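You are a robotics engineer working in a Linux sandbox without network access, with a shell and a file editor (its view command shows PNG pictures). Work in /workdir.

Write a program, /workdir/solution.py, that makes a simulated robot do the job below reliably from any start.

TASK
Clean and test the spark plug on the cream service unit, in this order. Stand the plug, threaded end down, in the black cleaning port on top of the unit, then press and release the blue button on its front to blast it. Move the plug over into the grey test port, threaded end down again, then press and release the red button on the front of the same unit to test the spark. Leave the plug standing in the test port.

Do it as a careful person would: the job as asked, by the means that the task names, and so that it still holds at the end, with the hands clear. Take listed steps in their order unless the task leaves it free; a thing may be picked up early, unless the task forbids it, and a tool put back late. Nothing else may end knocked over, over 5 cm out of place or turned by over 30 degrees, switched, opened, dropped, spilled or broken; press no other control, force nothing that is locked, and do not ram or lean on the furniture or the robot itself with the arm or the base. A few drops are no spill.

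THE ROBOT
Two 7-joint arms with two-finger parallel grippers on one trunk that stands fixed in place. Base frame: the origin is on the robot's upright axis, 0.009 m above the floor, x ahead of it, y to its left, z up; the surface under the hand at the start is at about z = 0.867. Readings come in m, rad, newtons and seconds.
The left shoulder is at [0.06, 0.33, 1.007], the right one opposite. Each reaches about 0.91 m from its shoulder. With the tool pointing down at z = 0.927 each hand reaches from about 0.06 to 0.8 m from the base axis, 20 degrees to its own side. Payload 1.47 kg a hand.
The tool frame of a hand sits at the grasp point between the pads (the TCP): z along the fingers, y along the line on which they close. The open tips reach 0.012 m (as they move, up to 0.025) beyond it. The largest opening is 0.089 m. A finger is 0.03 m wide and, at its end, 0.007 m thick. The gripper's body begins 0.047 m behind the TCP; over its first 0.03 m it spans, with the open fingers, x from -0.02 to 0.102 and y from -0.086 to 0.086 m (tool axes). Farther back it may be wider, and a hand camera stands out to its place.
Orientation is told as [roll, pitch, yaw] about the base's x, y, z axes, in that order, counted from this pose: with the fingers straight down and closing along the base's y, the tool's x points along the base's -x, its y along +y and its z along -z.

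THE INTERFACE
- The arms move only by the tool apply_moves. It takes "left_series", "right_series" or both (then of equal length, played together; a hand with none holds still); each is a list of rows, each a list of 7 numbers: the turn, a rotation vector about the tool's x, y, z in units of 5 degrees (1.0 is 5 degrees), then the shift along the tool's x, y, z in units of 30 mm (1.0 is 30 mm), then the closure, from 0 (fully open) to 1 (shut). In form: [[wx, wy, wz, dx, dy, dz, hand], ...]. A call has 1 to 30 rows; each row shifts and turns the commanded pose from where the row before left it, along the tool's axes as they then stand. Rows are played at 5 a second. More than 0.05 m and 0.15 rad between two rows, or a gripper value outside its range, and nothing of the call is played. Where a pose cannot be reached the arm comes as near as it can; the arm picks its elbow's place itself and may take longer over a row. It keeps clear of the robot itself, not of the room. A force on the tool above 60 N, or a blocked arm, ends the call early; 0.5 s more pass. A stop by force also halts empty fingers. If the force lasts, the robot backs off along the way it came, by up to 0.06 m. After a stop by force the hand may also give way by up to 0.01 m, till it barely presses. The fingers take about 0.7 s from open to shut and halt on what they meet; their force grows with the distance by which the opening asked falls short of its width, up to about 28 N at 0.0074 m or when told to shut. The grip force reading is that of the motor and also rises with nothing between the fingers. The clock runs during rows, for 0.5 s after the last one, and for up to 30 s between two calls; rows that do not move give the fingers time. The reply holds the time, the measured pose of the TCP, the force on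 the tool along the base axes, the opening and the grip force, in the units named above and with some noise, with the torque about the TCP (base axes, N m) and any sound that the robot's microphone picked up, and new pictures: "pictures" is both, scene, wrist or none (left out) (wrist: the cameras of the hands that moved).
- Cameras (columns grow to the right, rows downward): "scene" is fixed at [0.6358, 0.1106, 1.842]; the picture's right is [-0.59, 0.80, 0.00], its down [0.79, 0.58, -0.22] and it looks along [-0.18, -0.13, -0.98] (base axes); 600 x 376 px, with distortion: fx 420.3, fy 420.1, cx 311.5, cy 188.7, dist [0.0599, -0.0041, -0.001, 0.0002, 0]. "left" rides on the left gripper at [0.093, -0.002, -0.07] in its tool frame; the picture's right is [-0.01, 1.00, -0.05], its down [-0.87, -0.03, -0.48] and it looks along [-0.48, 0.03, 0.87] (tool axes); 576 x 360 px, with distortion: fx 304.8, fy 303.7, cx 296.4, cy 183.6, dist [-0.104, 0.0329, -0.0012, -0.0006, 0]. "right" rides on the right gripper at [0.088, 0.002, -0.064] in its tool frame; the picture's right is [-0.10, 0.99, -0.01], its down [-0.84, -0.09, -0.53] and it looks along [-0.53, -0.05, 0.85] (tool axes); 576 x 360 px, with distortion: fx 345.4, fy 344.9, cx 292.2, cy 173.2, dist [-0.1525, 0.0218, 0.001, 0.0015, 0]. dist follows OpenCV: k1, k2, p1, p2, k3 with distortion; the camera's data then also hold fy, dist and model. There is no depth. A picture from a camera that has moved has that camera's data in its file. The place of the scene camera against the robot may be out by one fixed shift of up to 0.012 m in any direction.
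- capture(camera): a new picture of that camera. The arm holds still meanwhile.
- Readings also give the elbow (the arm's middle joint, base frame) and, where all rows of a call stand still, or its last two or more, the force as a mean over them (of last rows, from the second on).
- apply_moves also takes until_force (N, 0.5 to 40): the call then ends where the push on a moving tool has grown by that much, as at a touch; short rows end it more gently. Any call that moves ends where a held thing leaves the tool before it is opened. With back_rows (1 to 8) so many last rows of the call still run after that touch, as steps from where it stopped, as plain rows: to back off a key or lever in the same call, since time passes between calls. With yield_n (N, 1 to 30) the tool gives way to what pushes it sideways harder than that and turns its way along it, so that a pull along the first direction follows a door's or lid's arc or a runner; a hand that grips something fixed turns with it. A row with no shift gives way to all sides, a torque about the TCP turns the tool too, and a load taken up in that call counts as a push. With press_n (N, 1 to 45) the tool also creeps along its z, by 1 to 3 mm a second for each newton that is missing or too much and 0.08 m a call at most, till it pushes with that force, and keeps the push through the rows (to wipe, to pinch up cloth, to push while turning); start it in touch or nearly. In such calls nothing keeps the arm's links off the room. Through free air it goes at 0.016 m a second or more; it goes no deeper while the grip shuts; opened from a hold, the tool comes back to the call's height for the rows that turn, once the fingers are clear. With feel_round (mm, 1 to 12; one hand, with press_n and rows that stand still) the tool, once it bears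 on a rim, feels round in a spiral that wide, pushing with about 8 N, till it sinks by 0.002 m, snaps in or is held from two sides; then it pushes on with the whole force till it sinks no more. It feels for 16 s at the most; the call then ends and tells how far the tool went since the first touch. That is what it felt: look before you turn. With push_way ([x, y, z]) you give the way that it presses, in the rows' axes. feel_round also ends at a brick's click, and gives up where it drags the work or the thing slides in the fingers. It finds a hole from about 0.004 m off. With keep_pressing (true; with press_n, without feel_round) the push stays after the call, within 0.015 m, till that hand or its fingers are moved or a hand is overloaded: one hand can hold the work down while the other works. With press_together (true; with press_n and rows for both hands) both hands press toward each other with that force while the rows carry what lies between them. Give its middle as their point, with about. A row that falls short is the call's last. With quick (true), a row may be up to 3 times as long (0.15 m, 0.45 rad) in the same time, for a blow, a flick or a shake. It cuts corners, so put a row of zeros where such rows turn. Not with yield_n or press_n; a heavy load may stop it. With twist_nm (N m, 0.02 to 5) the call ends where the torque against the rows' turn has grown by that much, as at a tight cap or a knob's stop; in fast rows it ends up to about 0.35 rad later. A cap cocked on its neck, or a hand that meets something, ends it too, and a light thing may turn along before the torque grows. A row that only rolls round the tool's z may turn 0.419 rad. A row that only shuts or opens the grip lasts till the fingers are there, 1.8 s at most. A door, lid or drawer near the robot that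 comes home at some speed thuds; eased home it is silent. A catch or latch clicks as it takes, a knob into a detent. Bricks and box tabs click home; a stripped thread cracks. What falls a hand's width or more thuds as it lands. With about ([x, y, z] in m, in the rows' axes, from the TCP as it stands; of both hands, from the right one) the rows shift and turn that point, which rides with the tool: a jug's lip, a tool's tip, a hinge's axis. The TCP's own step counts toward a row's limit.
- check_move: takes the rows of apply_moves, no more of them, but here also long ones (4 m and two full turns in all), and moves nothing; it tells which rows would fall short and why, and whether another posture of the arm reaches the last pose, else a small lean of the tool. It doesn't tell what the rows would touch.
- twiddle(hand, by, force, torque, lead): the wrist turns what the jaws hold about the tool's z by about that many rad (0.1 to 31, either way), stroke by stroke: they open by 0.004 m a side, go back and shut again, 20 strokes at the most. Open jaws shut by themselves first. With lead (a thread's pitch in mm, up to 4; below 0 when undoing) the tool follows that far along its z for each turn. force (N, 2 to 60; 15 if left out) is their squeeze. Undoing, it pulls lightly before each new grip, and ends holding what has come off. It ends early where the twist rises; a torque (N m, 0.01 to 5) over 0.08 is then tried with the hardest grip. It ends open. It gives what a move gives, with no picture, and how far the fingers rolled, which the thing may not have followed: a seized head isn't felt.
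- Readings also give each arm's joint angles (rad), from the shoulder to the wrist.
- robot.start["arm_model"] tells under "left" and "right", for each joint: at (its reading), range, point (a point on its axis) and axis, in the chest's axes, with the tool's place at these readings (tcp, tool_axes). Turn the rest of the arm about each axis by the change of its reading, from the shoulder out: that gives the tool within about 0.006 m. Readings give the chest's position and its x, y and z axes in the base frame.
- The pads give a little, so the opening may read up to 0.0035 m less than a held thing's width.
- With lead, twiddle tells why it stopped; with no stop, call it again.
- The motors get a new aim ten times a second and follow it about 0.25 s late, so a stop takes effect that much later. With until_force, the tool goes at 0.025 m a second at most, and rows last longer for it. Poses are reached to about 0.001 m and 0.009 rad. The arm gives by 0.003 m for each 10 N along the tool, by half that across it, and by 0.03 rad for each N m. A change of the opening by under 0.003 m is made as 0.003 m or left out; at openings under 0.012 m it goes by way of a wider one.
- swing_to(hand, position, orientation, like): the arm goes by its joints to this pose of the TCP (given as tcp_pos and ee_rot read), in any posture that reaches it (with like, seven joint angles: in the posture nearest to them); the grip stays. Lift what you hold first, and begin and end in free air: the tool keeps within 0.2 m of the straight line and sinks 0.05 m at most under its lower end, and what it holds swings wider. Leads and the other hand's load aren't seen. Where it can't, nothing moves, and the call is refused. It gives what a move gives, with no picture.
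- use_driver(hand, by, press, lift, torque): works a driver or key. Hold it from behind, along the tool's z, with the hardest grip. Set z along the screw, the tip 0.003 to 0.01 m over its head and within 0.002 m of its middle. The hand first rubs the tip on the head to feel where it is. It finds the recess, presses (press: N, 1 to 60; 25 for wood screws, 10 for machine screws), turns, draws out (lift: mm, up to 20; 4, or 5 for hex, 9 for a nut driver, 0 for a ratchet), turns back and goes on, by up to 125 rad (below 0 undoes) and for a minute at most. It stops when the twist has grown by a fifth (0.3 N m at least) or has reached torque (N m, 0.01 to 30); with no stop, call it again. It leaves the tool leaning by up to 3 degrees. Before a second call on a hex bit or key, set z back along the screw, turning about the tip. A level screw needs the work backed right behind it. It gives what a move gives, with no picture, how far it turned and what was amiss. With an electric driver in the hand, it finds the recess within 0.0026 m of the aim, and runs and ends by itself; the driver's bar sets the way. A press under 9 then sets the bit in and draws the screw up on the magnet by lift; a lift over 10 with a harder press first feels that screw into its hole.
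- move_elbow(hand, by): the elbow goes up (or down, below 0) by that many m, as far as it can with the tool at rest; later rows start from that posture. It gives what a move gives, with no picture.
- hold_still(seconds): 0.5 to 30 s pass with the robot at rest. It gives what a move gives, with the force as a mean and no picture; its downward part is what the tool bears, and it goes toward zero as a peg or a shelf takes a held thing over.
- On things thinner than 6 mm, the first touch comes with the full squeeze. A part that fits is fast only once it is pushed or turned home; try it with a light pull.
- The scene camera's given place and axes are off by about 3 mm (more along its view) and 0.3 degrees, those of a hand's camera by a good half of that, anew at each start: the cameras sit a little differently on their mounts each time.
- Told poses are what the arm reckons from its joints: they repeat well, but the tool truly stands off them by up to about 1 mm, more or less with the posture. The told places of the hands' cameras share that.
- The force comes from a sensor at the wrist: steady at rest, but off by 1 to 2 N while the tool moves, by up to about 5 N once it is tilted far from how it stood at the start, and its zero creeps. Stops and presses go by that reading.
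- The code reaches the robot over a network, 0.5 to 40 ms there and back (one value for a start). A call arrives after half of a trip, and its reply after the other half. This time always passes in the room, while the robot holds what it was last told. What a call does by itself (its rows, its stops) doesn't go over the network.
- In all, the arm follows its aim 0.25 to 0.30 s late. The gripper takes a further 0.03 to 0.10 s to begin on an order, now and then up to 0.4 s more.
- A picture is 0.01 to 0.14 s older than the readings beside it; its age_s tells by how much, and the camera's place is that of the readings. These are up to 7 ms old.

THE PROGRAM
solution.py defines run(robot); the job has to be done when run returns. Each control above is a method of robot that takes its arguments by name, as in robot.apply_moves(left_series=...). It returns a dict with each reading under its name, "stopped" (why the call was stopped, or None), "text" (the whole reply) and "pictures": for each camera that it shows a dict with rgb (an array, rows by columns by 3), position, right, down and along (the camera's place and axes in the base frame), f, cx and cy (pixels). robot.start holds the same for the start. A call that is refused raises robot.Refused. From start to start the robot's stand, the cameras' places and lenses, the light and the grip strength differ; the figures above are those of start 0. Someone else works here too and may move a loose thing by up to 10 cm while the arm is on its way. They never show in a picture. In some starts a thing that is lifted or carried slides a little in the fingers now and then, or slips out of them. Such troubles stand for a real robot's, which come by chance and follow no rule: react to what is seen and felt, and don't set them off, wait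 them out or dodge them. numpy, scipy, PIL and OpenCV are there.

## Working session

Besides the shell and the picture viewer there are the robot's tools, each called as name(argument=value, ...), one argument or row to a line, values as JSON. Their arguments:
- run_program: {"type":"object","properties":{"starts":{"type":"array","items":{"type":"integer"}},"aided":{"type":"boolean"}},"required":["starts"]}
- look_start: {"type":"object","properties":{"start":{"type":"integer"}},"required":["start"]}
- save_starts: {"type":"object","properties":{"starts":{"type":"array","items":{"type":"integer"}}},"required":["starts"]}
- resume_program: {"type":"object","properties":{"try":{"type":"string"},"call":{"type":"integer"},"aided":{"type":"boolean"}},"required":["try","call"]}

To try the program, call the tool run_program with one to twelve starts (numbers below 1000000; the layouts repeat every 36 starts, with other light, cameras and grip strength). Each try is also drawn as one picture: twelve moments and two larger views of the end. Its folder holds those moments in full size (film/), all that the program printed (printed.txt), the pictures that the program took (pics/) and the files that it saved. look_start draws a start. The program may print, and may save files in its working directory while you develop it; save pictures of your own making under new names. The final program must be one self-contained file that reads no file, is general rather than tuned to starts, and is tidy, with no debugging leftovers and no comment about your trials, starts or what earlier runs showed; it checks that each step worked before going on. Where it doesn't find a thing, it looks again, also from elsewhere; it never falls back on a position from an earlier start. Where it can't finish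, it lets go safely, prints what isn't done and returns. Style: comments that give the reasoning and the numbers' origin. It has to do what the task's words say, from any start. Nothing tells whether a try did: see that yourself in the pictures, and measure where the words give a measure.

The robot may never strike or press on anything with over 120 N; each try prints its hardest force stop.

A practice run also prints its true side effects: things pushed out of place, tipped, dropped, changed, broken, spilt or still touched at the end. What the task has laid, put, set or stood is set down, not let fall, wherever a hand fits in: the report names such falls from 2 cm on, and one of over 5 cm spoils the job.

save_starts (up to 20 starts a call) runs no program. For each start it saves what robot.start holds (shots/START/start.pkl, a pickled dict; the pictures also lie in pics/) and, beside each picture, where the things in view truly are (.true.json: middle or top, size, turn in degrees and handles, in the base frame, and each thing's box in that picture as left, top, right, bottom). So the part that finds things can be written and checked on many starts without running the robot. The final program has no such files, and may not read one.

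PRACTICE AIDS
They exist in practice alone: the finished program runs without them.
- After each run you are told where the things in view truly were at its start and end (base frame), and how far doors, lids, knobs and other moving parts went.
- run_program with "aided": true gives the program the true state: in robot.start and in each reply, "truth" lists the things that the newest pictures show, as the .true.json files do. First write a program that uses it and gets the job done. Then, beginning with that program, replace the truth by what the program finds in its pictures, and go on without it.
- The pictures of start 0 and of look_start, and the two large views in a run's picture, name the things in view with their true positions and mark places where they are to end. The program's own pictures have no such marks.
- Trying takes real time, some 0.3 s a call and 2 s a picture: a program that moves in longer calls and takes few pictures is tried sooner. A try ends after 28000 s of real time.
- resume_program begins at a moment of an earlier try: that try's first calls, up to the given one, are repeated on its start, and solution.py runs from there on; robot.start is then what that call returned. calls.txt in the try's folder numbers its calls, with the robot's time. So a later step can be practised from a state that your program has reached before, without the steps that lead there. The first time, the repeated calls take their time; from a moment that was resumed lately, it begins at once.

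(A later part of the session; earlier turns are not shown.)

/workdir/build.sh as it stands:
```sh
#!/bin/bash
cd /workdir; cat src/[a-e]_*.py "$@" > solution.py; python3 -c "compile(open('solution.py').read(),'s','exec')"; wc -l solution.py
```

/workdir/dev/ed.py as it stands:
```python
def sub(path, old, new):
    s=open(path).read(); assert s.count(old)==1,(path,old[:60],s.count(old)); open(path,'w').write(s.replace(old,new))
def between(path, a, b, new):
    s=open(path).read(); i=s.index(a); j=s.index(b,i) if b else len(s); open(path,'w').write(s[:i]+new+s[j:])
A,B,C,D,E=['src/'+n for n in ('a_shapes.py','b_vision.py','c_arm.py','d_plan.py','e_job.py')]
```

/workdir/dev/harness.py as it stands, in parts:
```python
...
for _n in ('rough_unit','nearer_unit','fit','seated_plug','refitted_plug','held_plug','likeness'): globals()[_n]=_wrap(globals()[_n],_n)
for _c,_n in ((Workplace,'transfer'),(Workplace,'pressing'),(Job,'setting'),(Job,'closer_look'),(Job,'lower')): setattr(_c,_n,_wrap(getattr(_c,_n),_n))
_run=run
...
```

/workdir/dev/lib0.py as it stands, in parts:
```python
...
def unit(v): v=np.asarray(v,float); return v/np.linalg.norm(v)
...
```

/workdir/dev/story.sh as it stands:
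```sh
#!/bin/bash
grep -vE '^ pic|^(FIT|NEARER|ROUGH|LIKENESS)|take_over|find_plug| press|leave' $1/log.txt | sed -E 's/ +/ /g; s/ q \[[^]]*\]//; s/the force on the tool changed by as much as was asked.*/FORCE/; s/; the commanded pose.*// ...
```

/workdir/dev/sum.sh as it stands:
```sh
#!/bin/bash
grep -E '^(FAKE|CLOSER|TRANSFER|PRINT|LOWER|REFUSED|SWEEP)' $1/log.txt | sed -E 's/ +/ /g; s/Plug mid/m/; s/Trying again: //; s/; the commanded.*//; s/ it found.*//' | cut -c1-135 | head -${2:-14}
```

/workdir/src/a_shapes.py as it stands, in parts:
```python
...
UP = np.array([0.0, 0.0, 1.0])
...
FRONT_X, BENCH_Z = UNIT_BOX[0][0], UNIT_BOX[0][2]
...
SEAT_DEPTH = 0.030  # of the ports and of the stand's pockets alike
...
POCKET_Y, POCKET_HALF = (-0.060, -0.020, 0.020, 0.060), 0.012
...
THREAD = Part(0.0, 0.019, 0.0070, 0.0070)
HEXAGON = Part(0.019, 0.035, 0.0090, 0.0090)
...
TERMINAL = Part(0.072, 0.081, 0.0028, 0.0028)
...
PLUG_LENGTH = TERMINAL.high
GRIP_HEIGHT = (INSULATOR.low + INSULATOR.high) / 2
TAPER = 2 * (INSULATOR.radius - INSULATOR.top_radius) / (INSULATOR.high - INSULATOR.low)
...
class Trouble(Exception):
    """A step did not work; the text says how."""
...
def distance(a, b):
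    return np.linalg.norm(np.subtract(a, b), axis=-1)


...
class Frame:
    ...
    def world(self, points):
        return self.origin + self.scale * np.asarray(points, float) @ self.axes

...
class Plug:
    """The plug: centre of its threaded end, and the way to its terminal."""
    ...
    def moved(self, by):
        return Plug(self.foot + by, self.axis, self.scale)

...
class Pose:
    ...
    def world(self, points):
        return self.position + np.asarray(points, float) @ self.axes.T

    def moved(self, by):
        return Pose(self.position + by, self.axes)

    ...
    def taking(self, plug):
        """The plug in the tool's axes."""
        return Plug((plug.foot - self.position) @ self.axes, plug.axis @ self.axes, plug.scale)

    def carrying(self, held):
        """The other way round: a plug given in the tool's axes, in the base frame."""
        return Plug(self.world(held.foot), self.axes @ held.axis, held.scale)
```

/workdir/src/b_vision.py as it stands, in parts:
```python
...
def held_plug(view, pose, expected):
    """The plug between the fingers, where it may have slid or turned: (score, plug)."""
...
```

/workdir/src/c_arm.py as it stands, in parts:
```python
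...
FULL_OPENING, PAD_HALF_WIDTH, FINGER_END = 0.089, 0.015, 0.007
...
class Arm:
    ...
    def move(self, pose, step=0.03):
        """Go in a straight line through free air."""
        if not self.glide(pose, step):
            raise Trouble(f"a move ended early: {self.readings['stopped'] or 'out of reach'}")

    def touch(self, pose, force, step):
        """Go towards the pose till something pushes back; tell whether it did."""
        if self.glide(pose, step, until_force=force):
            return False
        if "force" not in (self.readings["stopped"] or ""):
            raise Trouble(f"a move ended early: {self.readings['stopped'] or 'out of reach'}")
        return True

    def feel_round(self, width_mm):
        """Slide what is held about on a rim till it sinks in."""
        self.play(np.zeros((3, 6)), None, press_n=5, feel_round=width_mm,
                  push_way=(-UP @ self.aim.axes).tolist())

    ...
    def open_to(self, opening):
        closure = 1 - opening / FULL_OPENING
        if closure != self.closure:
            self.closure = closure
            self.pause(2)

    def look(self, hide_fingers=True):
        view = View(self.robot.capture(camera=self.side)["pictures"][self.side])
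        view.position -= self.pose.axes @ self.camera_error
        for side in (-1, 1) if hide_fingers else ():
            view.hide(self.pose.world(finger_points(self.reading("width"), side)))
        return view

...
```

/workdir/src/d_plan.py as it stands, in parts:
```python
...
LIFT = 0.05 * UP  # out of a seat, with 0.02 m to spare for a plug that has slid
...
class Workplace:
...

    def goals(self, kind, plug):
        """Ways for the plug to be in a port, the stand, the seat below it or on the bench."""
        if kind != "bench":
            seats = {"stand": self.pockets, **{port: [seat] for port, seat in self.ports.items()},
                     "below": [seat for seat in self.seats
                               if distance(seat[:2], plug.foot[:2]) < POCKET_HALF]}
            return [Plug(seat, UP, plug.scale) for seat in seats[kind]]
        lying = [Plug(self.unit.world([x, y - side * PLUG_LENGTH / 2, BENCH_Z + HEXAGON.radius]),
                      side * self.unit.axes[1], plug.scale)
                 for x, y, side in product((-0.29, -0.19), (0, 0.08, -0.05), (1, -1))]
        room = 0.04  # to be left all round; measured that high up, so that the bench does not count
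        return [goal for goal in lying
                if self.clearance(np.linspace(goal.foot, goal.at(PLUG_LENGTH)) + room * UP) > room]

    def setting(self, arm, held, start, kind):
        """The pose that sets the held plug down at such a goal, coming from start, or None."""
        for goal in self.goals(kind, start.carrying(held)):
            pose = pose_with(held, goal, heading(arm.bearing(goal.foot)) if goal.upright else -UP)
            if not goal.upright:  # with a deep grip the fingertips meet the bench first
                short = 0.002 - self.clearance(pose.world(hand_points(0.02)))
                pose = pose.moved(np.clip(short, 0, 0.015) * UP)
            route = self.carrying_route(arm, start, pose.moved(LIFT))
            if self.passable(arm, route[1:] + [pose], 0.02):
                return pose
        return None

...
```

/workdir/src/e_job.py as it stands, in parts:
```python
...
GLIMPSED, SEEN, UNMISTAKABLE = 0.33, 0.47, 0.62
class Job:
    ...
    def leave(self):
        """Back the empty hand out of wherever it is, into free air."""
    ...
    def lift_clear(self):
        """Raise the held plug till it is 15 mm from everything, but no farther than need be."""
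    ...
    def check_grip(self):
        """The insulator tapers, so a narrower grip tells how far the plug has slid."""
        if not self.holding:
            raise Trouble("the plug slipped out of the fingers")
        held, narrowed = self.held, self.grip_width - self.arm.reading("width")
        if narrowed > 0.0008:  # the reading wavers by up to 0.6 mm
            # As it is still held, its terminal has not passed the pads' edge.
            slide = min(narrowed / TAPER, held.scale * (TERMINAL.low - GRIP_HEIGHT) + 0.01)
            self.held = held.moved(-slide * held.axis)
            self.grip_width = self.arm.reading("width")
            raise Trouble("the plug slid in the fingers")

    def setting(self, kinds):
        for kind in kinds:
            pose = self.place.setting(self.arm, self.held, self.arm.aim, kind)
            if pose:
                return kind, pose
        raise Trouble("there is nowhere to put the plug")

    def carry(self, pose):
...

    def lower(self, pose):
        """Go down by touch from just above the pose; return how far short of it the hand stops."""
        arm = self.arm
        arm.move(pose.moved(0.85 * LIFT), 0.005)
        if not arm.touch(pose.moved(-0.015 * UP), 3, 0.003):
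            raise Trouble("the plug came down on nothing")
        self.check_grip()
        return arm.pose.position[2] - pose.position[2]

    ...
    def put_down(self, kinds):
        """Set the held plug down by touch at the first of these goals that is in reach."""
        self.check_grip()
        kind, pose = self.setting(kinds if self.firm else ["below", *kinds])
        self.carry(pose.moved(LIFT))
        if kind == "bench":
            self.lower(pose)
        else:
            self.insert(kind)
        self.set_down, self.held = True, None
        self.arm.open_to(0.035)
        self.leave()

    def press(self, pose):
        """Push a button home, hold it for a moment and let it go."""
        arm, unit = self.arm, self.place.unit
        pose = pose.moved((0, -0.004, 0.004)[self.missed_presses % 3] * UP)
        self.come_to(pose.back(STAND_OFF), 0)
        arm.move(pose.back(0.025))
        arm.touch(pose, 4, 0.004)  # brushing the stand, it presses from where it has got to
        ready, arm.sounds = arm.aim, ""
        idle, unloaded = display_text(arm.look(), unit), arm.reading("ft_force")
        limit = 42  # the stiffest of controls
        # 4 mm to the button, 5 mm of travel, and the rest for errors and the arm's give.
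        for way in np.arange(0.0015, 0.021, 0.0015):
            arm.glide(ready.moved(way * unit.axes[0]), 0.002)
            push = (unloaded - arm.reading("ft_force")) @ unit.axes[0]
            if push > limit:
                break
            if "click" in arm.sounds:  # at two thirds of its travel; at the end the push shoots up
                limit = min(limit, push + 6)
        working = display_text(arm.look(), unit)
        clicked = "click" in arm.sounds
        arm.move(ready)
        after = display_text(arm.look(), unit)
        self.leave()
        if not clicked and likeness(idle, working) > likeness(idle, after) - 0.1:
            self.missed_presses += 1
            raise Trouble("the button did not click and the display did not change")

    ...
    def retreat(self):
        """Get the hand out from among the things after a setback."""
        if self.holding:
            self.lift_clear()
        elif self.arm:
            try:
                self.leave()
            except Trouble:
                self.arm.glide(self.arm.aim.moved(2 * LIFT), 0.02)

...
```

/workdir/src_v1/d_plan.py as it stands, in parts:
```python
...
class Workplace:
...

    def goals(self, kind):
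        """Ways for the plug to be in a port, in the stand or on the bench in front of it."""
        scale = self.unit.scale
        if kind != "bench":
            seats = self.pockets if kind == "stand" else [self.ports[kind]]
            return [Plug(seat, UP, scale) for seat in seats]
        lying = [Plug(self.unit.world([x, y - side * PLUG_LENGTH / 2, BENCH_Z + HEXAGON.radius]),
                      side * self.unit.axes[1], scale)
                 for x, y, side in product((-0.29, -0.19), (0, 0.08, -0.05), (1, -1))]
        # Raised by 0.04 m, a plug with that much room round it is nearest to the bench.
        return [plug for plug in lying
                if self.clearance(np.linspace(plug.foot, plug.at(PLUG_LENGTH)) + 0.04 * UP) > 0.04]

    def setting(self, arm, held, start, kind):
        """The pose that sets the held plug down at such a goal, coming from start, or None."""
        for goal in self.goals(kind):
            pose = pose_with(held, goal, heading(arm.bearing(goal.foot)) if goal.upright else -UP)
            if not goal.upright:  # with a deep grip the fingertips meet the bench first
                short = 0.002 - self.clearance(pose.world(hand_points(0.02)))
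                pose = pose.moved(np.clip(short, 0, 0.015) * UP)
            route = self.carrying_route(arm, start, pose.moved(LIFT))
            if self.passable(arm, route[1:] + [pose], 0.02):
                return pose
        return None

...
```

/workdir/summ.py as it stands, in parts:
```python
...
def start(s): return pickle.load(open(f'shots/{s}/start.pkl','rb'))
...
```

```bash
cd /workdir && python3 - <<'E'
exec(open('dev/ed.py').read())
sub(D,'''        """Ways for the plug to be in a port, the stand, the seat below it or on the bench."""
        if kind != "bench":
            seats = {"stand": self.pockets, **{port: [seat] for port, seat in self.ports.items()},
                     "below": [seat for seat in self.seats
                               if distance(seat[:2], plug.foot[:2]) < POCKET_HALF]}
            return [Plug(seat, UP, plug.scale) for seat in seats[kind]]
        lying = [Plug(self.unit.world([x, y - side * PLUG_LENGTH / 2, BENCH_Z + HEXAGON.radius]),
                      side * self.unit.axes[1], plug.scale)
''','''        """Ways for the plug to be in a port, in the stand or on the bench."""
        if kind != "bench":
            seats = self.pockets if kind == "stand" else [self.ports[kind]]
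            return [Plug(seat, UP, self.unit.scale) for seat in seats]
        lying = [Plug(self.unit.world([x, y - side * PLUG_LENGTH / 2, BENCH_Z + HEXAGON.radius]),
                      side * self.unit.axes[1], self.unit.scale)
''')
sub(D,'def goals(self, kind, plug):','def goals(self, kind):')
sub(D,'self.goals(kind, start.carrying(held))','self.goals(kind)')
sub(E,'''            slide = min(narrowed / TAPER, held.scale * (TERMINAL.low - GRIP_HEIGHT) + 0.01)
            self.held = held.moved(-slide * held.axis)
''','''            farthest = held.scale * (TERMINAL.low - GRIP_HEIGHT) + PAD_HALF_WIDTH
            self.held = held.moved(-min(narrowed / TAPER, farthest) * held.axis)
''')
between(E,'    def lower(self, pose):','    def press(self, pose):','''    def shortfall(self, pose):
        """How far above the pose the hand is, at scale 1."""
        return (self.arm.pose.position[2] - pose.position[2]) / self.held.scale

    def sinks(self, pose):
        """Go down to the pose by touch; tell whether it got deeper than onto a seat's rim."""
        if not self.arm.touch(pose.moved(-0.02 * UP), 3, 0.003):
            raise Trouble("the plug came down on nothing")
        self.check_grip()
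        return self.shortfall(pose) < SEAT_DEPTH - THREAD.high / 2

    def insert(self, kind):
        """Lower the plug into the seat under it."""
        arm, view = self.arm, self.arm.look(hide_fingers=False)
        score, plug = held_plug(view, arm.pose, arm.pose.carrying(self.held))
        if score > GLIMPSED:
            self.held = arm.pose.taking(plug)
        _, pose = self.setting([kind])
        # A turn between the pads that the camera misses puts the thread ahead or
        # behind. It has 4.5 mm of play to each side, so steps of 6 mm find the bore.
        for way in (0, -0.006, 0.006, -0.012, 0.012):
            trial = pose.moved(way * np.cross(UP, pose.axes[:, 1]))
            arm.move(trial.moved(0.85 * LIFT), 0.005)
            if self.sinks(trial):
                break
        else:
            self.balked += 1
            raise Trouble("the thread does not find the bore")
        # With its hexagon on the rim it is 11 mm short. Pushing would fold a plug
        # that hangs by its terminal; that one is taken anew.
        if self.shortfall(pose) > 0.005 and self.firm:
            arm.feel_round(5)

    def put_back(self):
        """Let the plug straight down into a seat, if it is over one; tell whether it went in."""
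        foot = self.arm.aim.carrying(self.held).foot
        return any(self.sinks(self.arm.aim.moved((seat[2] - foot[2]) * UP))
                   for seat in self.place.seats if distance(seat[:2], foot[:2]) < 0.005)

    def put_down(self, kinds):
        """Set the held plug down by touch at the first of these goals that is in reach."""
        self.check_grip()
        if self.firm or not self.put_back():  # by its terminal it is carried only if need be
            self.lift_clear()
            kind, pose = self.setting(kinds)
            self.carry(pose.moved(LIFT))
            if kind != "bench":
                self.insert(kind)
            elif not self.sinks(pose):
                raise Trouble("something is in the way on the bench")
        self.set_down, self.held = True, None
        self.arm.open_to(0.035)
        self.leave()

''')
sub(E,'''        """Get the hand out from among the things after a setback."""
        if self.holding:
            self.lift_clear()
        elif self.arm:
''','''        """Get the empty hand out from among the things after a setback."""
        if self.arm and not self.holding:
''')
E
sed -n '/def let_go/,$p' src/e_job.py; ./build.sh dev/harness.py; awk 'length>100{print FILENAME": "FNR": "length}' src/*.py; sed -i "s/(Job,'lower')/(Job,'shortfall')/" dev/harness.py; sed -i 's/LOWER/SHORTFALL/' dev/sum.sh
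```

```text
    def let_go(self):
        """Leave the plug, if it is still held, in the stand or on the bench."""
        for kind in ("stand", "bench"):
            if self.holding:
                try:
                    self.put_down([kind])
                except (Trouble, self.robot.Refused):
                    self.arm.glide(self.arm.aim.moved(LIFT), 0.02)
        if self.holding:  # then on whatever is below
            self.arm.glide(self.arm.aim.moved(-0.35 * UP), 0.004, until_force=4)
            self.arm.open_to(0.035)
            self.arm.glide(self.arm.aim.moved(2 * LIFT), 0.02)


def run(robot):
    job, steps = Job(robot), list(STEPS)
    try:
        job.find_unit()
        while steps:
            job.treat(*steps[0])
            del steps[0]
        print("The plug is cleaned and tested, and stands in the test port.")
    except (Trouble, robot.Refused) as trouble:
        job.let_go()
        print(f"Stopped: {trouble}.")
        for port, button in steps:
            print(f"Not done: the {button} button pressed with the plug in the {port} port.")
1499 solution.py
```

```bash
cd /workdir && python3 - <<'E'
exec(open('dev/ed.py').read())
sub(E,'''            if kind != "bench":
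                self.insert(kind)
            elif not self.sinks(pose):
                raise Trouble("something is in the way on the bench")
''','''            if kind == "bench":
                self.sinks(pose)
            else:
                self.insert(kind)
''')
s=open(E).read().replace('sinks(','lower('); open(E,'w').write(s)
E
./build.sh dev/harness.py
```

```text
1499 solution.py
```

run_program(
  starts=[43,48,36,37,41,44,45,46,50,53,55,57],
)

```text
start 43: the program ran to its end; ended at 188 s after 140 calls; force stops 0; side effects: none; picture: runs/020_start43/film.png
truly, at the start (base frame, m): used spark plug middle [0.548, -0.074, 0.904], turned -42.0 degrees; plug cleaning port top [0.718, -0.002, 0.962], turned -95.0 degrees; plug blast button middle [0.618, 0.007, 0.896], slid to -0.0 (shut 0.0, open 0.005); plug test port top [0.706, -0.123, 0.962], turned -95.0 degrees; spark test button middle [0.607, -0.114, 0.893], slid to -0.0 (shut 0.0, open 0.005); socket middle [0.406, 0.284, 0.872], turned -95.0 degrees; tail light bulb middle [0.45, -0.203, 0.881], turned -74.0 degrees; spark plug stand middle [0.544, -0.055, 0.877], turned -79.0 degrees; soldering iron middle [0.632, 0.29, 0.895], turned -95.0 degrees; fuse middle [0.502, -0.201, 0.861], turned -84.0 degrees; M8 nut middle [0.45, 0.355, 0.862], turned -95.0 degrees; soldering iron rest middle [0.629, 0.263, 0.88], turned -95.0 degrees
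truly, at the end (base frame, m): used spark plug middle [0.707, -0.123, 0.999], turned -35.0 degrees; plug cleaning port top [0.718, -0.002, 0.962], turned -95.0 degrees; plug blast button middle [0.618, 0.007, 0.896], slid to -0.0 (shut 0.0, open 0.005); plug test port top [0.706, -0.123, 0.962], turned -95.0 degrees; spark test button middle [0.607, -0.114, 0.893], slid to -0.0 (shut 0.0, open 0.005); tail light bulb middle [0.45, -0.203, 0.881], turned -74.0 degrees; spark plug stand middle [0.544, -0.055, 0.877], turned -79.0 degrees; fuse middle [0.502, -0.201, 0.861], turned -84.0 degrees; socket middle [0.406, 0.284, 0.872], turned -95.0 degrees; M8 nut middle [0.45, 0.355, 0.862], turned -95.0 degrees; spanner middle [0.393, 0.547, 0.862], turned -75.0 degrees; black charging clamp middle [0.601, -0.281, 0.889], turned -138.0 degrees; solder reel middle [0.571, 0.447, 0.872], turned -95.0 degrees; motorbike battery middle [0.559, -0.405, 0.917], turned -95.0 degrees; soldering iron middle [0.632, 0.29, 0.895], turned -95.0 degrees; twisted wire splice middle [0.576, 0.595, 0.863], turned -92.0 degrees
truly, parts that move: plug blast button slides from 0 (shut) to 5 (open) mm: -0 at the start, -0 to 4.7 on the way, -0 at the end; spark test button slides from 0 (shut) to 5 (open) mm: -0 at the start, -0 to 4.7 on the way, -0 at the end; soldering station switch turns from 0 (shut) to 50 (open) degrees: -0 at the start, -0 to -0 on the way, -0 at the end; soldering heat dial turns from 0 (shut) to 120 (open) degrees: 0 at the start, 0 to 0 on the way, 0 at the end; charger voltage dial turns from 0 (shut) to 60 (open) degrees: 0 at the start, 0 to 0 on the way, 0 at the end
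Trying again: the plug slid in the fingers.
The plug is cleaned and tested, and stands in the test port.

start 48: the program ran to its end; ended at 170 s after 118 calls; force stops 0; side effects: none; picture: runs/020_start48/film.png
truly, at the start (base frame, m): used spark plug middle [0.592, -0.041, 0.887], turned 169.0 degrees; plug cleaning port top [0.79, 0.009, 0.945], turned -97.0 degrees; plug blast button middle [0.691, 0.021, 0.879], slid to -0.0 (shut 0.0, open 0.005); plug test port top [0.776, -0.111, 0.945], turned -97.0 degrees; spark test button middle [0.677, -0.1, 0.876], slid to -0.0 (shut 0.0, open 0.005); socket middle [0.486, 0.302, 0.856], turned -97.0 degrees; tail light bulb middle [0.511, -0.184, 0.864], turned -55.0 degrees; M8 nut middle [0.532, 0.372, 0.845], turned -97.0 degrees; spark plug stand middle [0.598, -0.023, 0.86], turned -109.0 degrees
truly, at the end (base frame, m): used spark plug middle [0.776, -0.111, 0.982], turned 157.0 degrees; plug cleaning port top [0.79, 0.009, 0.945], turned -97.0 degrees; plug blast button middle [0.691, 0.021, 0.879], slid to -0.0 (shut 0.0, open 0.005); plug test port top [0.776, -0.111, 0.945], turned -97.0 degrees; spark test button middle [0.677, -0.1, 0.876], slid to -0.0 (shut 0.0, open 0.005); tail light bulb middle [0.511, -0.184, 0.864], turned -55.0 degrees; spark plug stand middle [0.598, -0.023, 0.86], turned -109.0 degrees; fuse middle [0.629, -0.19, 0.844], turned -54.0 degrees; socket middle [0.486, 0.302, 0.856], turned -97.0 degrees; M8 nut middle [0.532, 0.372, 0.845], turned -97.0 degrees; black charging clamp middle [0.643, -0.305, 0.873], turned -92.0 degrees; spanner middle [0.479, 0.565, 0.845], turned -77.0 degrees; motorbike battery middle [0.622, -0.389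, 0.9], turned -97.0 degrees; socket drawer middle [0.472, -0.17, 0.716], slid to 0.0 (shut 0.0, open 0.388); solder reel middle [0.655, 0.461, 0.854], turned -97.0 degrees
truly, parts that move: plug blast button slides from 0 (shut) to 5 (open) mm: -0 at the start, -0 to 4.7 on the way, -0 at the end; spark test button slides from 0 (shut) to 5 (open) mm: -0 at the start, -0 to 4.7 on the way, -0 at the end; socket drawer slides from 0 (shut) to 388 (open) mm: 0 at the start, 0 to 0 on the way, 0 at the end; soldering station switch turns from 0 (shut) to 50 (open) degrees: -0 at the start, -0 to -0 on the way, -0 at the end; soldering heat dial turns from 0 (shut) to 120 (open) degrees: 0 at the start, 0 to 0 on the way, 0 at the end
The plug is cleaned and tested, and stands in the test port.

start 36: the program ran to its end; ended at 162 s after 119 calls; force stops 0; side effects: none; picture: runs/020_start36/film.png
truly, at the start (base frame, m): used spark plug middle [0.531, 0.015, 0.914], turned 52.0 degrees; plug cleaning port top [0.715, 0.115, 0.973], turned -88.0 degrees; plug blast button middle [0.612, 0.11, 0.906], slid to -0.0 (shut 0.0, open 0.005); plug test port top [0.721, -0.01, 0.973], turned -88.0 degrees; spark test button middle [0.618, -0.015, 0.902], slid to -0.0 (shut 0.0, open 0.005); socket middle [0.358, 0.364, 0.88], turned -88.0 degrees; soldering iron middle [0.587, 0.402, 0.905], turned -88.0 degrees; M8 nut middle [0.393, 0.442, 0.87], turned -88.0 degrees; spark plug stand middle [0.532, 0.037, 0.885], turned -96.0 degrees; soldering iron rest middle [0.589, 0.374, 0.889], turned -88.0 degrees; soldering iron lead middle [0.699, 0.257, 0.873]; tail light bulb middle [0.508, -0.097, 0.89], turned -132.0 degrees
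truly, at the end (base frame, m): used spark plug middle [0.722, -0.011, 1.012], turned 58.0 degrees; plug cleaning port top [0.715, 0.115, 0.973], turned -88.0 degrees; plug blast button middle [0.612, 0.11, 0.906], slid to -0.0 (shut 0.0, open 0.005); plug test port top [0.721, -0.01, 0.973], turned -88.0 degrees; spark test button middle [0.618, -0.015, 0.902], slid to -0.0 (shut 0.0, open 0.005); spark plug stand middle [0.533, 0.037, 0.885], turned -96.0 degrees; soldering iron middle [0.587, 0.402, 0.905], turned -88.0 degrees; socket middle [0.358, 0.364, 0.88], turned -88.0 degrees; soldering iron rest middle [0.589, 0.374, 0.889], turned -88.0 degrees; soldering iron lead middle [0.699, 0.257, 0.873]; tail light bulb middle [0.508, -0.097, 0.89], turned -132.0 degrees; soldering station switch middle [0.758, 0.322, 0.913], turned to -0.0 degrees (shut 0.0, open 50.0); M8 nut middle [0.393, 0.442, 0.87], turned -88.0 degrees; fuse middle [0.547, -0.131, 0.869], turned -117.0 degrees; soldering heat dial middle [0.756, 0.379, 0.902], turned to 0.0 degrees (shut 0.0, open 120.0); motorbike battery middle [0.609, -0.319, 0.927], turned -88.0 degrees
truly, parts that move: plug blast button slides from 0 (shut) to 5 (open) mm: -0 at the start, -0 to 4.8 on the way, -0 at the end; spark test button slides from 0 (shut) to 5 (open) mm: -0 at the start, -0 to 4.8 on the way, -0 at the end; soldering station switch turns from 0 (shut) to 50 (open) degrees: -0 at the start, -0 to -0 on the way, -0 at the end; soldering heat dial turns from 0 (shut) to 120 (open) degrees: 0 at the start, 0 to 0 on the way, 0 at the end; socket drawer slides from 0 (shut) to 400 (open) mm: 0 at the start, 0 to 0 on the way, 0 at the end; charger voltage dial turns from 0 (shut) to 60 (open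) degrees: 0 at the start, 0 to 0 on the way, 0 at the end
The plug is cleaned and tested, and stands in the test port.

start 37: the program ran to its end; ended at 405 s after 228 calls; force stops 0; side effects: none; picture: runs/020_start37/film.png
truly, at the start (base frame, m): used spark plug middle [0.692, 0.076, 0.982], turned 5.0 degrees; plug cleaning port top [0.891, 0.182, 1.046], turned -84.0 degrees; plug blast button middle [0.782, 0.171, 0.974], slid to -0.0 (shut 0.0, open 0.005); plug test port top [0.905, 0.049, 1.046], turned -84.0 degrees; spark test button middle [0.795, 0.039, 0.97], slid to -0.0 (shut 0.0, open 0.005); socket middle [0.496, 0.427, 0.947], turned -84.0 degrees
truly, at the end (base frame, m): used spark plug middle [0.905, 0.051, 1.087], turned -49.0 degrees; plug cleaning port top [0.891, 0.182, 1.046], turned -84.0 degrees; plug blast button middle [0.782, 0.171, 0.974], slid to -0.0 (shut 0.0, open 0.005); plug test port top [0.905, 0.049, 1.046], turned -84.0 degrees; spark test button middle [0.795, 0.039, 0.97], slid to -0.0 (shut 0.0, open 0.005); spark plug stand middle [0.687, 0.106, 0.952], turned -104.0 degrees; soldering iron middle [0.738, 0.48, 0.973], turned -84.0 degrees; soldering iron lead middle [0.868, 0.338, 0.939]; soldering iron rest middle [0.741, 0.451, 0.956], turned -84.0 degrees; fuse middle [0.758, -0.043, 0.935], turned -61.0 degrees; tail light bulb middle [0.707, -0.126, 0.957], turned -126.0 degrees; soldering station switch middle [0.925, 0.405, 0.982], turned to -0.0 degrees (shut 0.0, open 50.0); black charging clamp middle [0.773, -0.13, 0.966], turned -102.0 degrees; M8 nut middle [0.529, 0.512, 0.936], turned -84.0 degrees
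truly, parts that move: plug blast button slides from 0 (shut) to 5 (open) mm: -0 at the start, -0 to 5.1 on the way, -0 at the end; spark test button slides from 0 (shut) to 5 (open) mm: -0 at the start, -0 to 5.1 on the way, -0 at the end; soldering station switch turns from 0 (shut) to 50 (open) degrees: -0 at the start, -0 to -0 on the way, -0 at the end; socket drawer slides from 0 (shut) to 427 (open) mm: 0 at the start, 0 to 0 on the way, 0 at the end; soldering heat dial turns from 0 (shut) to 120 (open) degrees: 0 at the start, 0 to 0 on the way, 0 at the end; charger voltage dial turns from 0 (shut) to 60 (open) degrees: 0 at the start, 0 to 0 on the way, 0 at the end
Trying again: the plug slid in the fingers.
Trying again: the plug slid in the fingers.
The plug is cleaned and tested, and stands in the test port.

start 41: the program ran to its end; ended at 183 s after 127 calls; force stops 0; side effects: none; picture: runs/020_start41/film.png
truly, at the start (base frame, m): used spark plug middle [0.696, 0.195, 1.009], turned 105.0 degrees; plug cleaning port top [0.907, 0.274, 1.075], turned -92.0 degrees; plug blast button middle [0.793, 0.277, 1.0], slid to -0.0 (shut 0.0, open 0.005); plug test port top [0.903, 0.136, 1.075], turned -92.0 degrees; spark test button middle [0.789, 0.139, 0.996], slid to -0.0 (shut 0.0, open 0.005); tail light bulb middle [0.652, -0.022, 0.983], turned -96.0 degrees
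truly, at the end (base frame, m): used spark plug middle [0.903, 0.138, 1.118], turned 107.0 degrees; plug cleaning port top [0.907, 0.274, 1.075], turned -92.0 degrees; plug blast button middle [0.793, 0.277, 1.0], slid to -0.0 (shut 0.0, open 0.005); plug test port top [0.903, 0.136, 1.075], turned -92.0 degrees; spark test button middle [0.789, 0.139, 0.996], slid to -0.0 (shut 0.0, open 0.005); spark plug stand middle [0.702, 0.216, 0.978], turned -105.0 degrees; fuse middle [0.715, 0.057, 0.961], turned -120.0 degrees; soldering iron middle [0.789, 0.599, 0.999], turned -92.0 degrees; tail light bulb middle [0.652, -0.022, 0.983], turned -96.0 degrees; soldering iron lead middle [0.895, 0.417, 0.965]; soldering iron rest middle [0.788, 0.569, 0.982], turned -92.0 degrees; black charging clamp middle [0.727, -0.038, 0.992], turned -74.0 degrees
truly, parts that move: plug blast button slides from 0 (shut) to 5 (open) mm: -0 at the start, -0 to 5.3 on the way, -0 at the end; spark test button slides from 0 (shut) to 5 (open) mm: -0 at the start, -0 to 5.3 on the way, -0 at the end; soldering station switch turns from 0 (shut) to 50 (open) degrees: -0 at the start, -0 to -0 on the way, -0 at the end; socket drawer slides from 0 (shut) to 441 (open) mm: 0 at the start, 0 to 0 on the way, 0 at the end; soldering heat dial turns from 0 (shut) to 120 (open) degrees: 0 at the start, 0 to 0 on the way, 0 at the end; charger voltage dial turns from 0 (shut) to 60 (open) degrees: 0 at the start, 0 to 0 on the way, 0 at the end
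The plug is cleaned and tested, and stands in the test port.

start 44: the program ran to its end; ended at 242 s after 159 calls; force stops 0; side effects: none; picture: runs/020_start44/film.png
truly, at the start (base frame, m): used spark plug middle [0.72, -0.014, 0.982], turned 31.0 degrees; plug cleaning port top [0.903, 0.075, 1.046], turned -87.0 degrees; plug blast button middle [0.792, 0.069, 0.974], slid to -0.0 (shut 0.0, open 0.005); plug test port top [0.91, -0.059, 1.046], turned -87.0 degrees; spark test button middle [0.799, -0.065, 0.969], slid to -0.0 (shut 0.0, open 0.005); socket middle [0.515, 0.338, 0.948], turned -87.0 degrees; M8 nut middle [0.552, 0.423, 0.936], turned -87.0 degrees
truly, at the end (base frame, m): used spark plug middle [0.91, -0.059, 1.088], turned 23.0 degrees; plug cleaning port top [0.903, 0.075, 1.046], turned -87.0 degrees; plug blast button middle [0.792, 0.069, 0.974], slid to -0.0 (shut 0.0, open 0.005); plug test port top [0.91, -0.059, 1.046], turned -87.0 degrees; spark test button middle [0.799, -0.065, 0.969], slid to -0.0 (shut 0.0, open 0.005); spark plug stand middle [0.714, 0.006, 0.952], turned -72.0 degrees; socket middle [0.515, 0.338, 0.948], turned -87.0 degrees; tail light bulb middle [0.676, -0.238, 0.957], turned -105.0 degrees; fuse middle [0.719, -0.206, 0.935], turned -85.0 degrees; M8 nut middle [0.552, 0.423, 0.936], turned -87.0 degrees; black charging clamp middle [0.753, -0.243, 0.966], turned -83.0 degrees; spanner middle [0.458, 0.624, 0.936], turned -67.0 degrees; solder reel middle [0.67, 0.543, 0.947], turned -87.0 degrees
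truly, parts that move: plug blast button slides from 0 (shut) to 5 (open) mm: -0 at the start, -0 to 5.2 on the way, -0 at the end; spark test button slides from 0 (shut) to 5 (open) mm: -0 at the start, -0 to 5.2 on the way, -0 at the end; soldering station switch turns from 0 (shut) to 50 (open) degrees: -0 at the start, -0 to -0 on the way, -0 at the end; soldering heat dial turns from 0 (shut) to 120 (open) degrees: 0 at the start, 0 to 0 on the way, 0 at the end; socket drawer slides from 0 (shut) to 430 (open) mm: 0 at the start, 0 to 0 on the way, 0 at the end
The plug is cleaned and tested, and stands in the test port.

start 45: the program ran to its end; ended at 167 s after 122 calls; force stops 0; side effects: none; picture: runs/020_start45/film.png
truly, at the start (base frame, m): used spark plug middle [0.553, -0.589, 1.015], turned 48.0 degrees; plug cleaning port top [0.772, -0.649, 1.08], turned -128.0 degrees; plug blast button middle [0.682, -0.578, 1.006], slid to -0.0 (shut 0.0, open 0.005); plug test port top [0.687, -0.758, 1.08], turned -128.0 degrees; spark test button middle [0.597, -0.687, 1.001], slid to -0.0 (shut 0.0, open 0.005); spark plug stand middle [0.568, -0.574, 0.983], turned -135.0 degrees; tail light bulb middle [0.383, -0.729, 0.988], turned -73.0 degrees; black charging clamp middle [0.421, -0.777, 0.998], turned -117.0 degrees; fuse middle [0.488, -0.746, 0.966], turned -90.0 degrees
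truly, at the end (base frame, m): used spark plug middle [0.685, -0.759, 1.123], turned 48.0 degrees; plug cleaning port top [0.772, -0.649, 1.08], turned -128.0 degrees; plug blast button middle [0.682, -0.578, 1.006], slid to -0.0 (shut 0.0, open 0.005); plug test port top [0.687, -0.758, 1.08], turned -128.0 degrees; spark test button middle [0.597, -0.687, 1.001], slid to -0.0 (shut 0.0, open 0.005); spark plug stand middle [0.568, -0.574, 0.983], turned -135.0 degrees; tail light bulb middle [0.383, -0.729, 0.988], turned -73.0 degrees; fuse middle [0.488, -0.746, 0.966], turned -90.0 degrees; black charging clamp middle [0.421, -0.777, 0.998], turned -117.0 degrees; soldering iron lead middle [0.849, -0.525, 0.97]
truly, parts that move: plug blast button slides from 0 (shut) to 5 (open) mm: -0 at the start, -0 to 5.3 on the way, -0 at the end; spark test button slides from 0 (shut) to 5 (open) mm: -0 at the start, -0 to 5.3 on the way, -0 at the end; soldering station switch turns from 0 (shut) to 50 (open) degrees: -0 at the start, -0 to -0 on the way, -0 at the end; socket drawer slides from 0 (shut) to 443 (open) mm: 0 at the start, 0 to 0 on the way, 0 at the end; soldering heat dial turns from 0 (shut) to 120 (open) degrees: 0 at the start, 0 to 0 on the way, 0 at the end; charger voltage dial turns from 0 (shut) to 60 (open) degrees: 0 at the start, 0 to 0 on the way, 0 at the end
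The plug is cleaned and tested, and stands in the test port.

start 46: the program ran to its end; ended at 178 s after 123 calls; force stops 0; side effects: none; picture: runs/020_start46/film.png
truly, at the start (base frame, m): used spark plug middle [0.719, 0.207, 0.998], turned 16.0 degrees; plug cleaning port top [0.906, 0.302, 1.062], turned -86.0 degrees; plug blast button middle [0.793, 0.294, 0.989], slid to -0.0 (shut 0.0, open 0.005); plug test port top [0.916, 0.166, 1.062], turned -86.0 degrees; spark test button middle [0.803, 0.158, 0.985], slid to -0.0 (shut 0.0, open 0.005)
truly, at the end (base frame, m): used spark plug middle [0.915, 0.168, 1.105], turned 17.0 degrees; plug cleaning port top [0.906, 0.302, 1.062], turned -86.0 degrees; plug blast button middle [0.793, 0.294, 0.989], slid to -0.0 (shut 0.0, open 0.005); plug test port top [0.916, 0.166, 1.062], turned -86.0 degrees; spark test button middle [0.803, 0.158, 0.985], slid to -0.0 (shut 0.0, open 0.005); spark plug stand middle [0.723, 0.227, 0.967], turned -101.0 degrees; tail light bulb middle [0.683, 0.014, 0.972], turned -88.0 degrees; soldering iron middle [0.758, 0.612, 0.988], turned -86.0 degrees; fuse middle [0.764, 0.042, 0.949], turned -51.0 degrees; soldering iron lead middle [0.891, 0.445, 0.954]; socket middle [0.508, 0.564, 0.964], turned -86.0 degrees; soldering iron rest middle [0.76, 0.582, 0.97], turned -86.0 degrees
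truly, parts that move: plug blast button slides from 0 (shut) to 5 (open) mm: -0 at the start, -0 to 5.3 on the way, -0 at the end; spark test button slides from 0 (shut) to 5 (open) mm: -0 at the start, -0 to 5.3 on the way, -0 at the end; soldering station switch turns from 0 (shut) to 50 (open) degrees: -0 at the start, -0 to -0 on the way, -0 at the end; socket drawer slides from 0 (shut) to 437 (open) mm: 0 at the start, 0 to 0 on the way, 0 at the end; soldering heat dial turns from 0 (shut) to 120 (open) degrees: 0 at the start, 0 to 0 on the way, 0 at the end; charger voltage dial turns from 0 (shut) to 60 (open) degrees: 0 at the start, 0 to 0 on the way, 0 at the end
The plug is cleaned and tested, and stands in the test port.

start 50: the program ran to its end; ended at 237 s after 165 calls; force stops 0; side effects: none; picture: runs/020_start50/film.png
truly, at the start (base frame, m): used spark plug middle [0.695, 0.026, 1.022], turned 139.0 degrees; plug cleaning port top [0.893, 0.114, 1.087], turned -89.0 degrees; plug blast button middle [0.778, 0.113, 1.013], slid to -0.0 (shut 0.0, open 0.005); plug test port top [0.894, -0.025, 1.087], turned -89.0 degrees; spark test button middle [0.779, -0.026, 1.008], slid to -0.0 (shut 0.0, open 0.005)
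truly, at the end (base frame, m): used spark plug middle [0.892, -0.025, 1.131], turned 122.0 degrees; plug cleaning port top [0.893, 0.114, 1.087], turned -89.0 degrees; plug blast button middle [0.778, 0.113, 1.013], slid to -0.0 (shut 0.0, open 0.005); plug test port top [0.894, -0.025, 1.087], turned -89.0 degrees; spark test button middle [0.779, -0.026, 1.008], slid to -0.0 (shut 0.0, open 0.005); spark plug stand middle [0.697, 0.048, 0.99], turned -97.0 degrees; socket middle [0.506, 0.404, 0.986], turned -89.0 degrees; tail light bulb middle [0.663, -0.171, 0.995], turned -74.0 degrees; black charging clamp middle [0.68, -0.197, 1.005], turned -54.0 degrees; fuse middle [0.722, -0.136, 0.973], turned -66.0 degrees; M8 nut middle [0.548, 0.49, 0.973], turned -89.0 degrees; spanner middle [0.46, 0.702, 0.973], turned -69.0 degrees
truly, parts that move: plug blast button slides from 0 (shut) to 5 (open) mm: -0 at the start, -0 to 5.3 on the way, -0 at the end; spark test button slides from 0 (shut) to 5 (open) mm: -0 at the start, -0 to 5.3 on the way, -0 at the end; soldering station switch turns from 0 (shut) to 50 (open) degrees: -0 at the start, -0 to -0 on the way, -0 at the end; soldering heat dial turns from 0 (shut) to 120 (open) degrees: 0 at the start, 0 to 0 on the way, 0 at the end; socket drawer slides from 0 (shut) to 444 (open) mm: 0 at the start, 0 to 0 on the way, 0 at the end; charger voltage dial turns from 0 (shut) to 60 (open) degrees: 0 at the start, 0 to 0 on the way, 0 at the end
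The plug is cleaned and tested, and stands in the test port.

start 53: the program ran to its end; ended at 160 s after 115 calls; force stops 0; side effects: none; picture: runs/020_start53/film.png
truly, at the start (base frame, m): used spark plug middle [0.594, 0.043, 0.903], turned -70.0 degrees; plug cleaning port top [0.778, 0.103, 0.961], turned -92.0 degrees; plug blast button middle [0.678, 0.106, 0.896], slid to -0.0 (shut 0.0, open 0.005); plug test port top [0.773, -0.019, 0.961], turned -92.0 degrees; spark test button middle [0.673, -0.015, 0.892], slid to -0.0 (shut 0.0, open 0.005); socket middle [0.452, 0.372, 0.872], turned -92.0 degrees; tail light bulb middle [0.581, -0.084, 0.88], turned -67.0 degrees; fuse middle [0.575, -0.161, 0.86], turned -93.0 degrees; M8 nut middle [0.492, 0.445, 0.861], turned 88.0 degrees; motorbike battery middle [0.641, -0.308, 0.916], turned -92.0 degrees; spark plug stand middle [0.595, 0.062, 0.876], turned -93.0 degrees; black charging clamp middle [0.688, -0.174, 0.889], turned -151.0 degrees
truly, at the end (base frame, m): used spark plug middle [0.774, -0.02, 0.999], turned -67.0 degrees; plug cleaning port top [0.778, 0.103, 0.961], turned -92.0 degrees; plug blast button middle [0.678, 0.106, 0.896], slid to -0.0 (shut 0.0, open 0.005); plug test port top [0.773, -0.019, 0.961], turned -92.0 degrees; spark test button middle [0.673, -0.015, 0.892], slid to -0.0 (shut 0.0, open 0.005); spark plug stand middle [0.595, 0.062, 0.876], turned -93.0 degrees; soldering iron middle [0.677, 0.39, 0.895], turned -92.0 degrees; tail light bulb middle [0.581, -0.084, 0.88], turned -67.0 degrees; soldering iron rest middle [0.676, 0.363, 0.879], turned -92.0 degrees; soldering iron lead middle [0.785, 0.252, 0.864]; soldering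 station switch middle [0.835, 0.3, 0.903], turned to -0.0 degrees (shut 0.0, open 50.0); motorbike battery middle [0.641, -0.308, 0.916], turned -92.0 degrees; M8 nut middle [0.954, 0.119, 1.136], turned -119.0 degrees; M8 nut middle [0.492, 0.445, 0.861], turned 88.0 degrees; M8 nut middle [0.955, 0.086, 1.136], turned -109.0 degrees; battery pack middle [0.614, -0.522, 0.885], turned -96.0 degrees
truly, parts that move: plug blast button slides from 0 (shut) to 5 (open) mm: -0 at the start, -0 to 4.7 on the way, -0 at the end; spark test button slides from 0 (shut) to 5 (open) mm: -0 at the start, -0 to 4.7 on the way, -0 at the end; soldering station switch turns from 0 (shut) to 50 (open) degrees: -0 at the start, -0 to -0 on the way, -0 at the end; socket drawer slides from 0 (shut) to 388 (open) mm: 0 at the start, 0 to 0 on the way, 0 at the end; soldering heat dial turns from 0 (shut) to 120 (open) degrees: 0 at the start, 0 to 0 on the way, 0 at the end; charger voltage dial turns from 0 (shut) to 60 (open) degrees: 0 at the start, 0 to 0 on the way, 0 at the end
The plug is cleaned and tested, and stands in the test port.

start 55: the program ran to its end; ended at 220 s after 151 calls; force stops 0; side effects: none; picture: runs/020_start55/film.png
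truly, at the start (base frame, m): used spark plug middle [0.744, 0.207, 0.996], turned -89.0 degrees; plug cleaning port top [0.932, 0.278, 1.06], turned -93.0 degrees; plug blast button middle [0.82, 0.284, 0.987], slid to -0.0 (shut 0.0, open 0.005); plug test port top [0.924, 0.143, 1.06], turned -93.0 degrees; spark test button middle [0.813, 0.149, 0.983], slid to -0.0 (shut 0.0, open 0.005)
truly, at the end (base frame, m): used spark plug middle [0.924, 0.144, 1.102], turned -102.0 degrees; plug cleaning port top [0.932, 0.278, 1.06], turned -93.0 degrees; plug blast button middle [0.82, 0.284, 0.987], slid to -0.0 (shut 0.0, open 0.005); plug test port top [0.924, 0.143, 1.06], turned -93.0 degrees; spark test button middle [0.813, 0.149, 0.983], slid to -0.0 (shut 0.0, open 0.005); spark plug stand middle [0.741, 0.228, 0.965], turned -80.0 degrees; tail light bulb middle [0.768, 0.038, 0.97], turned -148.0 degrees; soldering iron middle [0.824, 0.6, 0.986], turned -93.0 degrees; socket middle [0.573, 0.583, 0.961], turned -93.0 degrees; soldering iron lead middle [0.93, 0.436, 0.952]; fuse middle [0.712, -0.023, 0.948], turned -34.0 degrees; black charging clamp middle [0.793, -0.031, 0.979], turned -78.0 degrees; soldering iron rest middle [0.822, 0.57, 0.969], turned -93.0 degrees
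truly, parts that move: plug blast button slides from 0 (shut) to 5 (open) mm: -0 at the start, -0 to 5.2 on the way, -0 at the end; spark test button slides from 0 (shut) to 5 (open) mm: -0 at the start, -0 to 5.2 on the way, -0 at the end; socket drawer slides from 0 (shut) to 432 (open) mm: 0 at the start, 0 to 0 on the way, 0 at the end; soldering station switch turns from 0 (shut) to 50 (open) degrees: -0 at the start, -0 to -0 on the way, -0 at the end; soldering heat dial turns from 0 (shut) to 120 (open) degrees: 0 at the start, 0 to 0 on the way, 0 at the end; charger voltage dial turns from 0 (shut) to 60 (open) degrees: 0 at the start, 0 to 0 on the way, 0 at the end
Trying again: the plug slid in the fingers.
The plug is cleaned and tested, and stands in the test port.

start 57: the program ran to its end; ended at 168 s after 127 calls; force stops 0; side effects: none; picture: runs/020_start57/film.png
truly, at the start (base frame, m): used spark plug middle [0.587, 0.028, 0.888], turned -17.0 degrees; plug cleaning port top [0.746, 0.106, 0.944], turned -85.0 degrees; plug blast button middle [0.647, 0.098, 0.88], slid to -0.0 (shut 0.0, open 0.005); plug test port top [0.756, -0.014, 0.944], turned -85.0 degrees; spark test button middle [0.657, -0.021, 0.876], slid to -0.0 (shut 0.0, open 0.005); socket middle [0.395, 0.333, 0.857], turned -85.0 degrees; spark plug stand middle [0.583, 0.046, 0.86], turned -77.0 degrees; tail light bulb middle [0.618, -0.111, 0.864], turned -40.0 degrees; fuse middle [0.583, -0.183, 0.845], turned -53.0 degrees; M8 nut middle [0.426, 0.41, 0.846], turned 95.0 degrees; black charging clamp middle [0.661, -0.137, 0.873], turned -67.0 degrees; soldering iron middle [0.614, 0.377, 0.879], turned -86.0 degrees; motorbike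 battery middle [0.659, -0.313, 0.9], turned -85.0 degrees
truly, at the end (base frame, m): used spark plug middle [0.755, -0.013, 0.982], turned -14.0 degrees; plug cleaning port top [0.746, 0.106, 0.944], turned -85.0 degrees; plug blast button middle [0.647, 0.098, 0.88], slid to -0.0 (shut 0.0, open 0.005); plug test port top [0.756, -0.014, 0.944], turned -85.0 degrees; spark test button middle [0.657, -0.021, 0.876], slid to -0.0 (shut 0.0, open 0.005); spark plug stand middle [0.583, 0.046, 0.86], turned -77.0 degrees; soldering iron middle [0.614, 0.377, 0.879], turned -86.0 degrees; soldering iron rest middle [0.616, 0.351, 0.864], turned -85.0 degrees; soldering iron lead middle [0.727, 0.24, 0.849]; tail light bulb middle [0.618, -0.111, 0.864], turned -40.0 degrees; soldering station switch middle [0.78, 0.306, 0.887], turned to -0.0 degrees (shut 0.0, open 50.0); M8 nut middle [0.916, 0.141, 1.117], turned -113.0 degrees; M8 nut middle [0.921, 0.11, 1.117], turned -102.0 degrees; black charging clamp middle [0.661, -0.137, 0.873], turned -67.0 degrees; M8 nut middle [0.924, 0.079, 1.117], turned -77.0 degrees; soldering heat dial middle [0.776, 0.362, 0.876], turned to 0.0 degrees (shut 0.0, open 120.0)
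truly, parts that move: plug blast button slides from 0 (shut) to 5 (open) mm: -0 at the start, -0 to 3.9 on the way, -0 at the end; spark test button slides from 0 (shut) to 5 (open) mm: -0 at the start, -0 to 3.6 on the way, -0 at the end; soldering station switch turns from 0 (shut) to 50 (open) degrees: -0 at the start, -0 to -0 on the way, -0 at the end; soldering heat dial turns from 0 (shut) to 120 (open) degrees: 0 at the start, 0 to 0 on the way, 0 at the end; socket drawer slides from 0 (shut) to 384 (open) mm: 0 at the start, 0 to 0 on the way, 0 at the end; charger voltage dial turns from 0 (shut) to 60 (open) degrees: 0 at the start, 0 to 0 on the way, 0 at the end
The plug is cleaned and tested, and stands in the test port.
```

```bash
cd /workdir && grep -E 'PRESSING| press|LIKENESS|^FIT' runs/020_start57/log.txt | sed -E 's/ +/ /g; s/ q \[[^]]*\]//; s/the force on the tool changed by as much as was asked.*/FORCE/; s/apply //' | cut -c1-130 | head -52
```

```text
FIT 0.964 Pose [ 497.4 116.7 1129.2] z [ 79.2 -38. -47.8] x [ 43.2 -20.6 87.8] 0.0s
FIT 0.916 Frame [753.1 45.6 942.6] 4.2 0.929 0.1s
FIT 0.890 Frame [749.7 46.5 945.8] 4.3 0.917 0.2s
FIT 0.936 Frame [582.5 46.1 878.8] 12.8 0.917 0.1s
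FIT 0.979 Frame [582.3 46.4 879.6] 12.8 0.917 0.1s
PRESSING Pose [619.3 96.4 898.4] z [ 55.8 4.2 -82.9] x [ 7.5 -99.7 0. ] 0.1s
 swing l press t66.0 [ 580.4 93.4 1094.5] F [ 0.2 -0.3 0.1] w88.8 
 l press t67.5 [ 580.1 93.2 1094.2] F [ 0.1 -0.3 0.1] w0.0 
 l press t69.0 [580.2 93.4 956.1] F [ 0. 0.1 -0.2] w0.0 
 l press t70.0 [605.7 94.6 919.5] F [ 0.1 -0.3 0.2] w0.0 
 l press/touch t71.9 [619.2 96.3 898.2] F [-0.1 -0.2 -0.3] w0.0 
 pic 15 left press
 l press t72.6 [620.5 96.3 898.3] F [ 0.2 -0.1 0. ] w0.0 
 l press t73.4 [622.1 97.2 898.2] F [ 0.1 -0.1 -0.2] w0.0 
 l press t74.1 [623.6 96.8 898.3] F [-0.1 0. 0. ] w0.0 
 l press t74.8 [624.4 96.6 898.4] F [-2.4 0.4 0.3] w0.0 
 l press t75.6 [624.9 96.6 898.4] F [-4.6 0.8 0.8] w0.0 
 l press t76.3 [625.5 96.8 898.4] F [-6.7 1.2 1.4] w0.0 
 l press t77.0 [626.5 96.8 898.2] F [-9. 2. 2.3] w0.0 
 l press t77.8 [627. 96.8 898.3] F [-10.3 2.2 2.8] w0.0 
 l press t78.5 [627.2 97.2 898.4] F [-11.4 1.7 2.9] w0.0 
 l press t79.2 [628. 97.2 898.5] F [-13.4 2.3 3.7] w0.0 
 l press t80.0 [628.9 97.2 898.6] F [-15.7 3. 4.6] w0.0 click 
 l press t80.7 [629.7 96.8 898.5] F [-18. 3.5 5.3] w0.0 
 l press t81.4 [630.1 96.8 898.5] F [-19.5 3.8 5.6] w0.0 
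 pic 16 left press
 l press t82.2 [618.5 96. 898.2] F [ 0.3 0. -0.2] w0.0 
 pic 17 left press
 l press/leave t83.6 [579.6 93.4 956.3] F [ 0.3 0.1 -0.5] w0.0 
 l press/leave t85.1 [ 579.3 93.4 1093.9] F [ 0.1 -0.1 0. ] w0.0 
FIT 0.977 Frame [582.5 46.5 878.9] 12.9 0.917 0.1s
FIT 0.978 Frame [582.1 46.7 879.8] 12.8 0.917 0.1s
FIT 0.978 Frame [582.3 46.4 879.5] 12.8 0.917 0.1s
PRESSING Pose [628.2 -22.4 897.4] z [ 55.8 4.2 -82.9] x [-7.5 99.7 0. ] 0.1s
 swing l press t142.2 [ 589.1 -25.3 1094. ] F [ 0.3 -0.3 -0.2] w88.4 
 l press t143.7 [ 589.1 -25.1 1093.9] F [ 0.2 -0.3 -0.1] w0.0 
 l press t145.3 [589.1 -24.7 955.9] F [ 0.1 -0.2 0. ] w0.0 
 l press t146.2 [615.2 -24.1 918.5] F [ 0.1 -0.3 -0.6] w0.0 
 l press/touch t148.1 [628.3 -22.6 897.4] F [ 0.1 0. -0.2] w0.0 
 pic 27 left press
 l press t148.9 [629.6 -22.6 897.2] F [ 0. -0.3 -0.1] w0.0 
 l press t149.6 [630.7 -22.5 897.3] F [-0.1 -0.2 -0.1] w0.0 
 l press t150.4 [632.7 -21.9 897.2] F [ 0. -0.4 -0.1] w0.0 
 l press t151.1 [633.6 -22. 897.7] F [-1.6 0.2 0.4] w0.0 
 l press t151.8 [634.1 -22. 897.7] F [-4.4 1.1 0.9] w0.0 
 l press t152.6 [634.8 -21.9 897.6] F [-6.3 1.9 1.2] w0.0 
 l press t153.3 [635.7 -21.9 897.5] F [-8.5 2.7 1.4] w0.0 
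 l press t154.0 [636.1 -21.8 897.5] F [-9.5 2.8 1.6] w0.0 
 l press t154.8 [636.8 -21.7 897.5] F [-11.1 3.4 2.2] w0.0 
 l press t155.5 [637.5 -21.8 897.5] F [-12.7 3. 2.4] w0.0 
 l press t156.2 [637.8 -21.6 897.7] F [-14.7 3.6 3.1] w0.0 click 
 l press t157.0 [638.6 -21.8 897.6] F [-16.9 4.5 3.8] w0.0 
```

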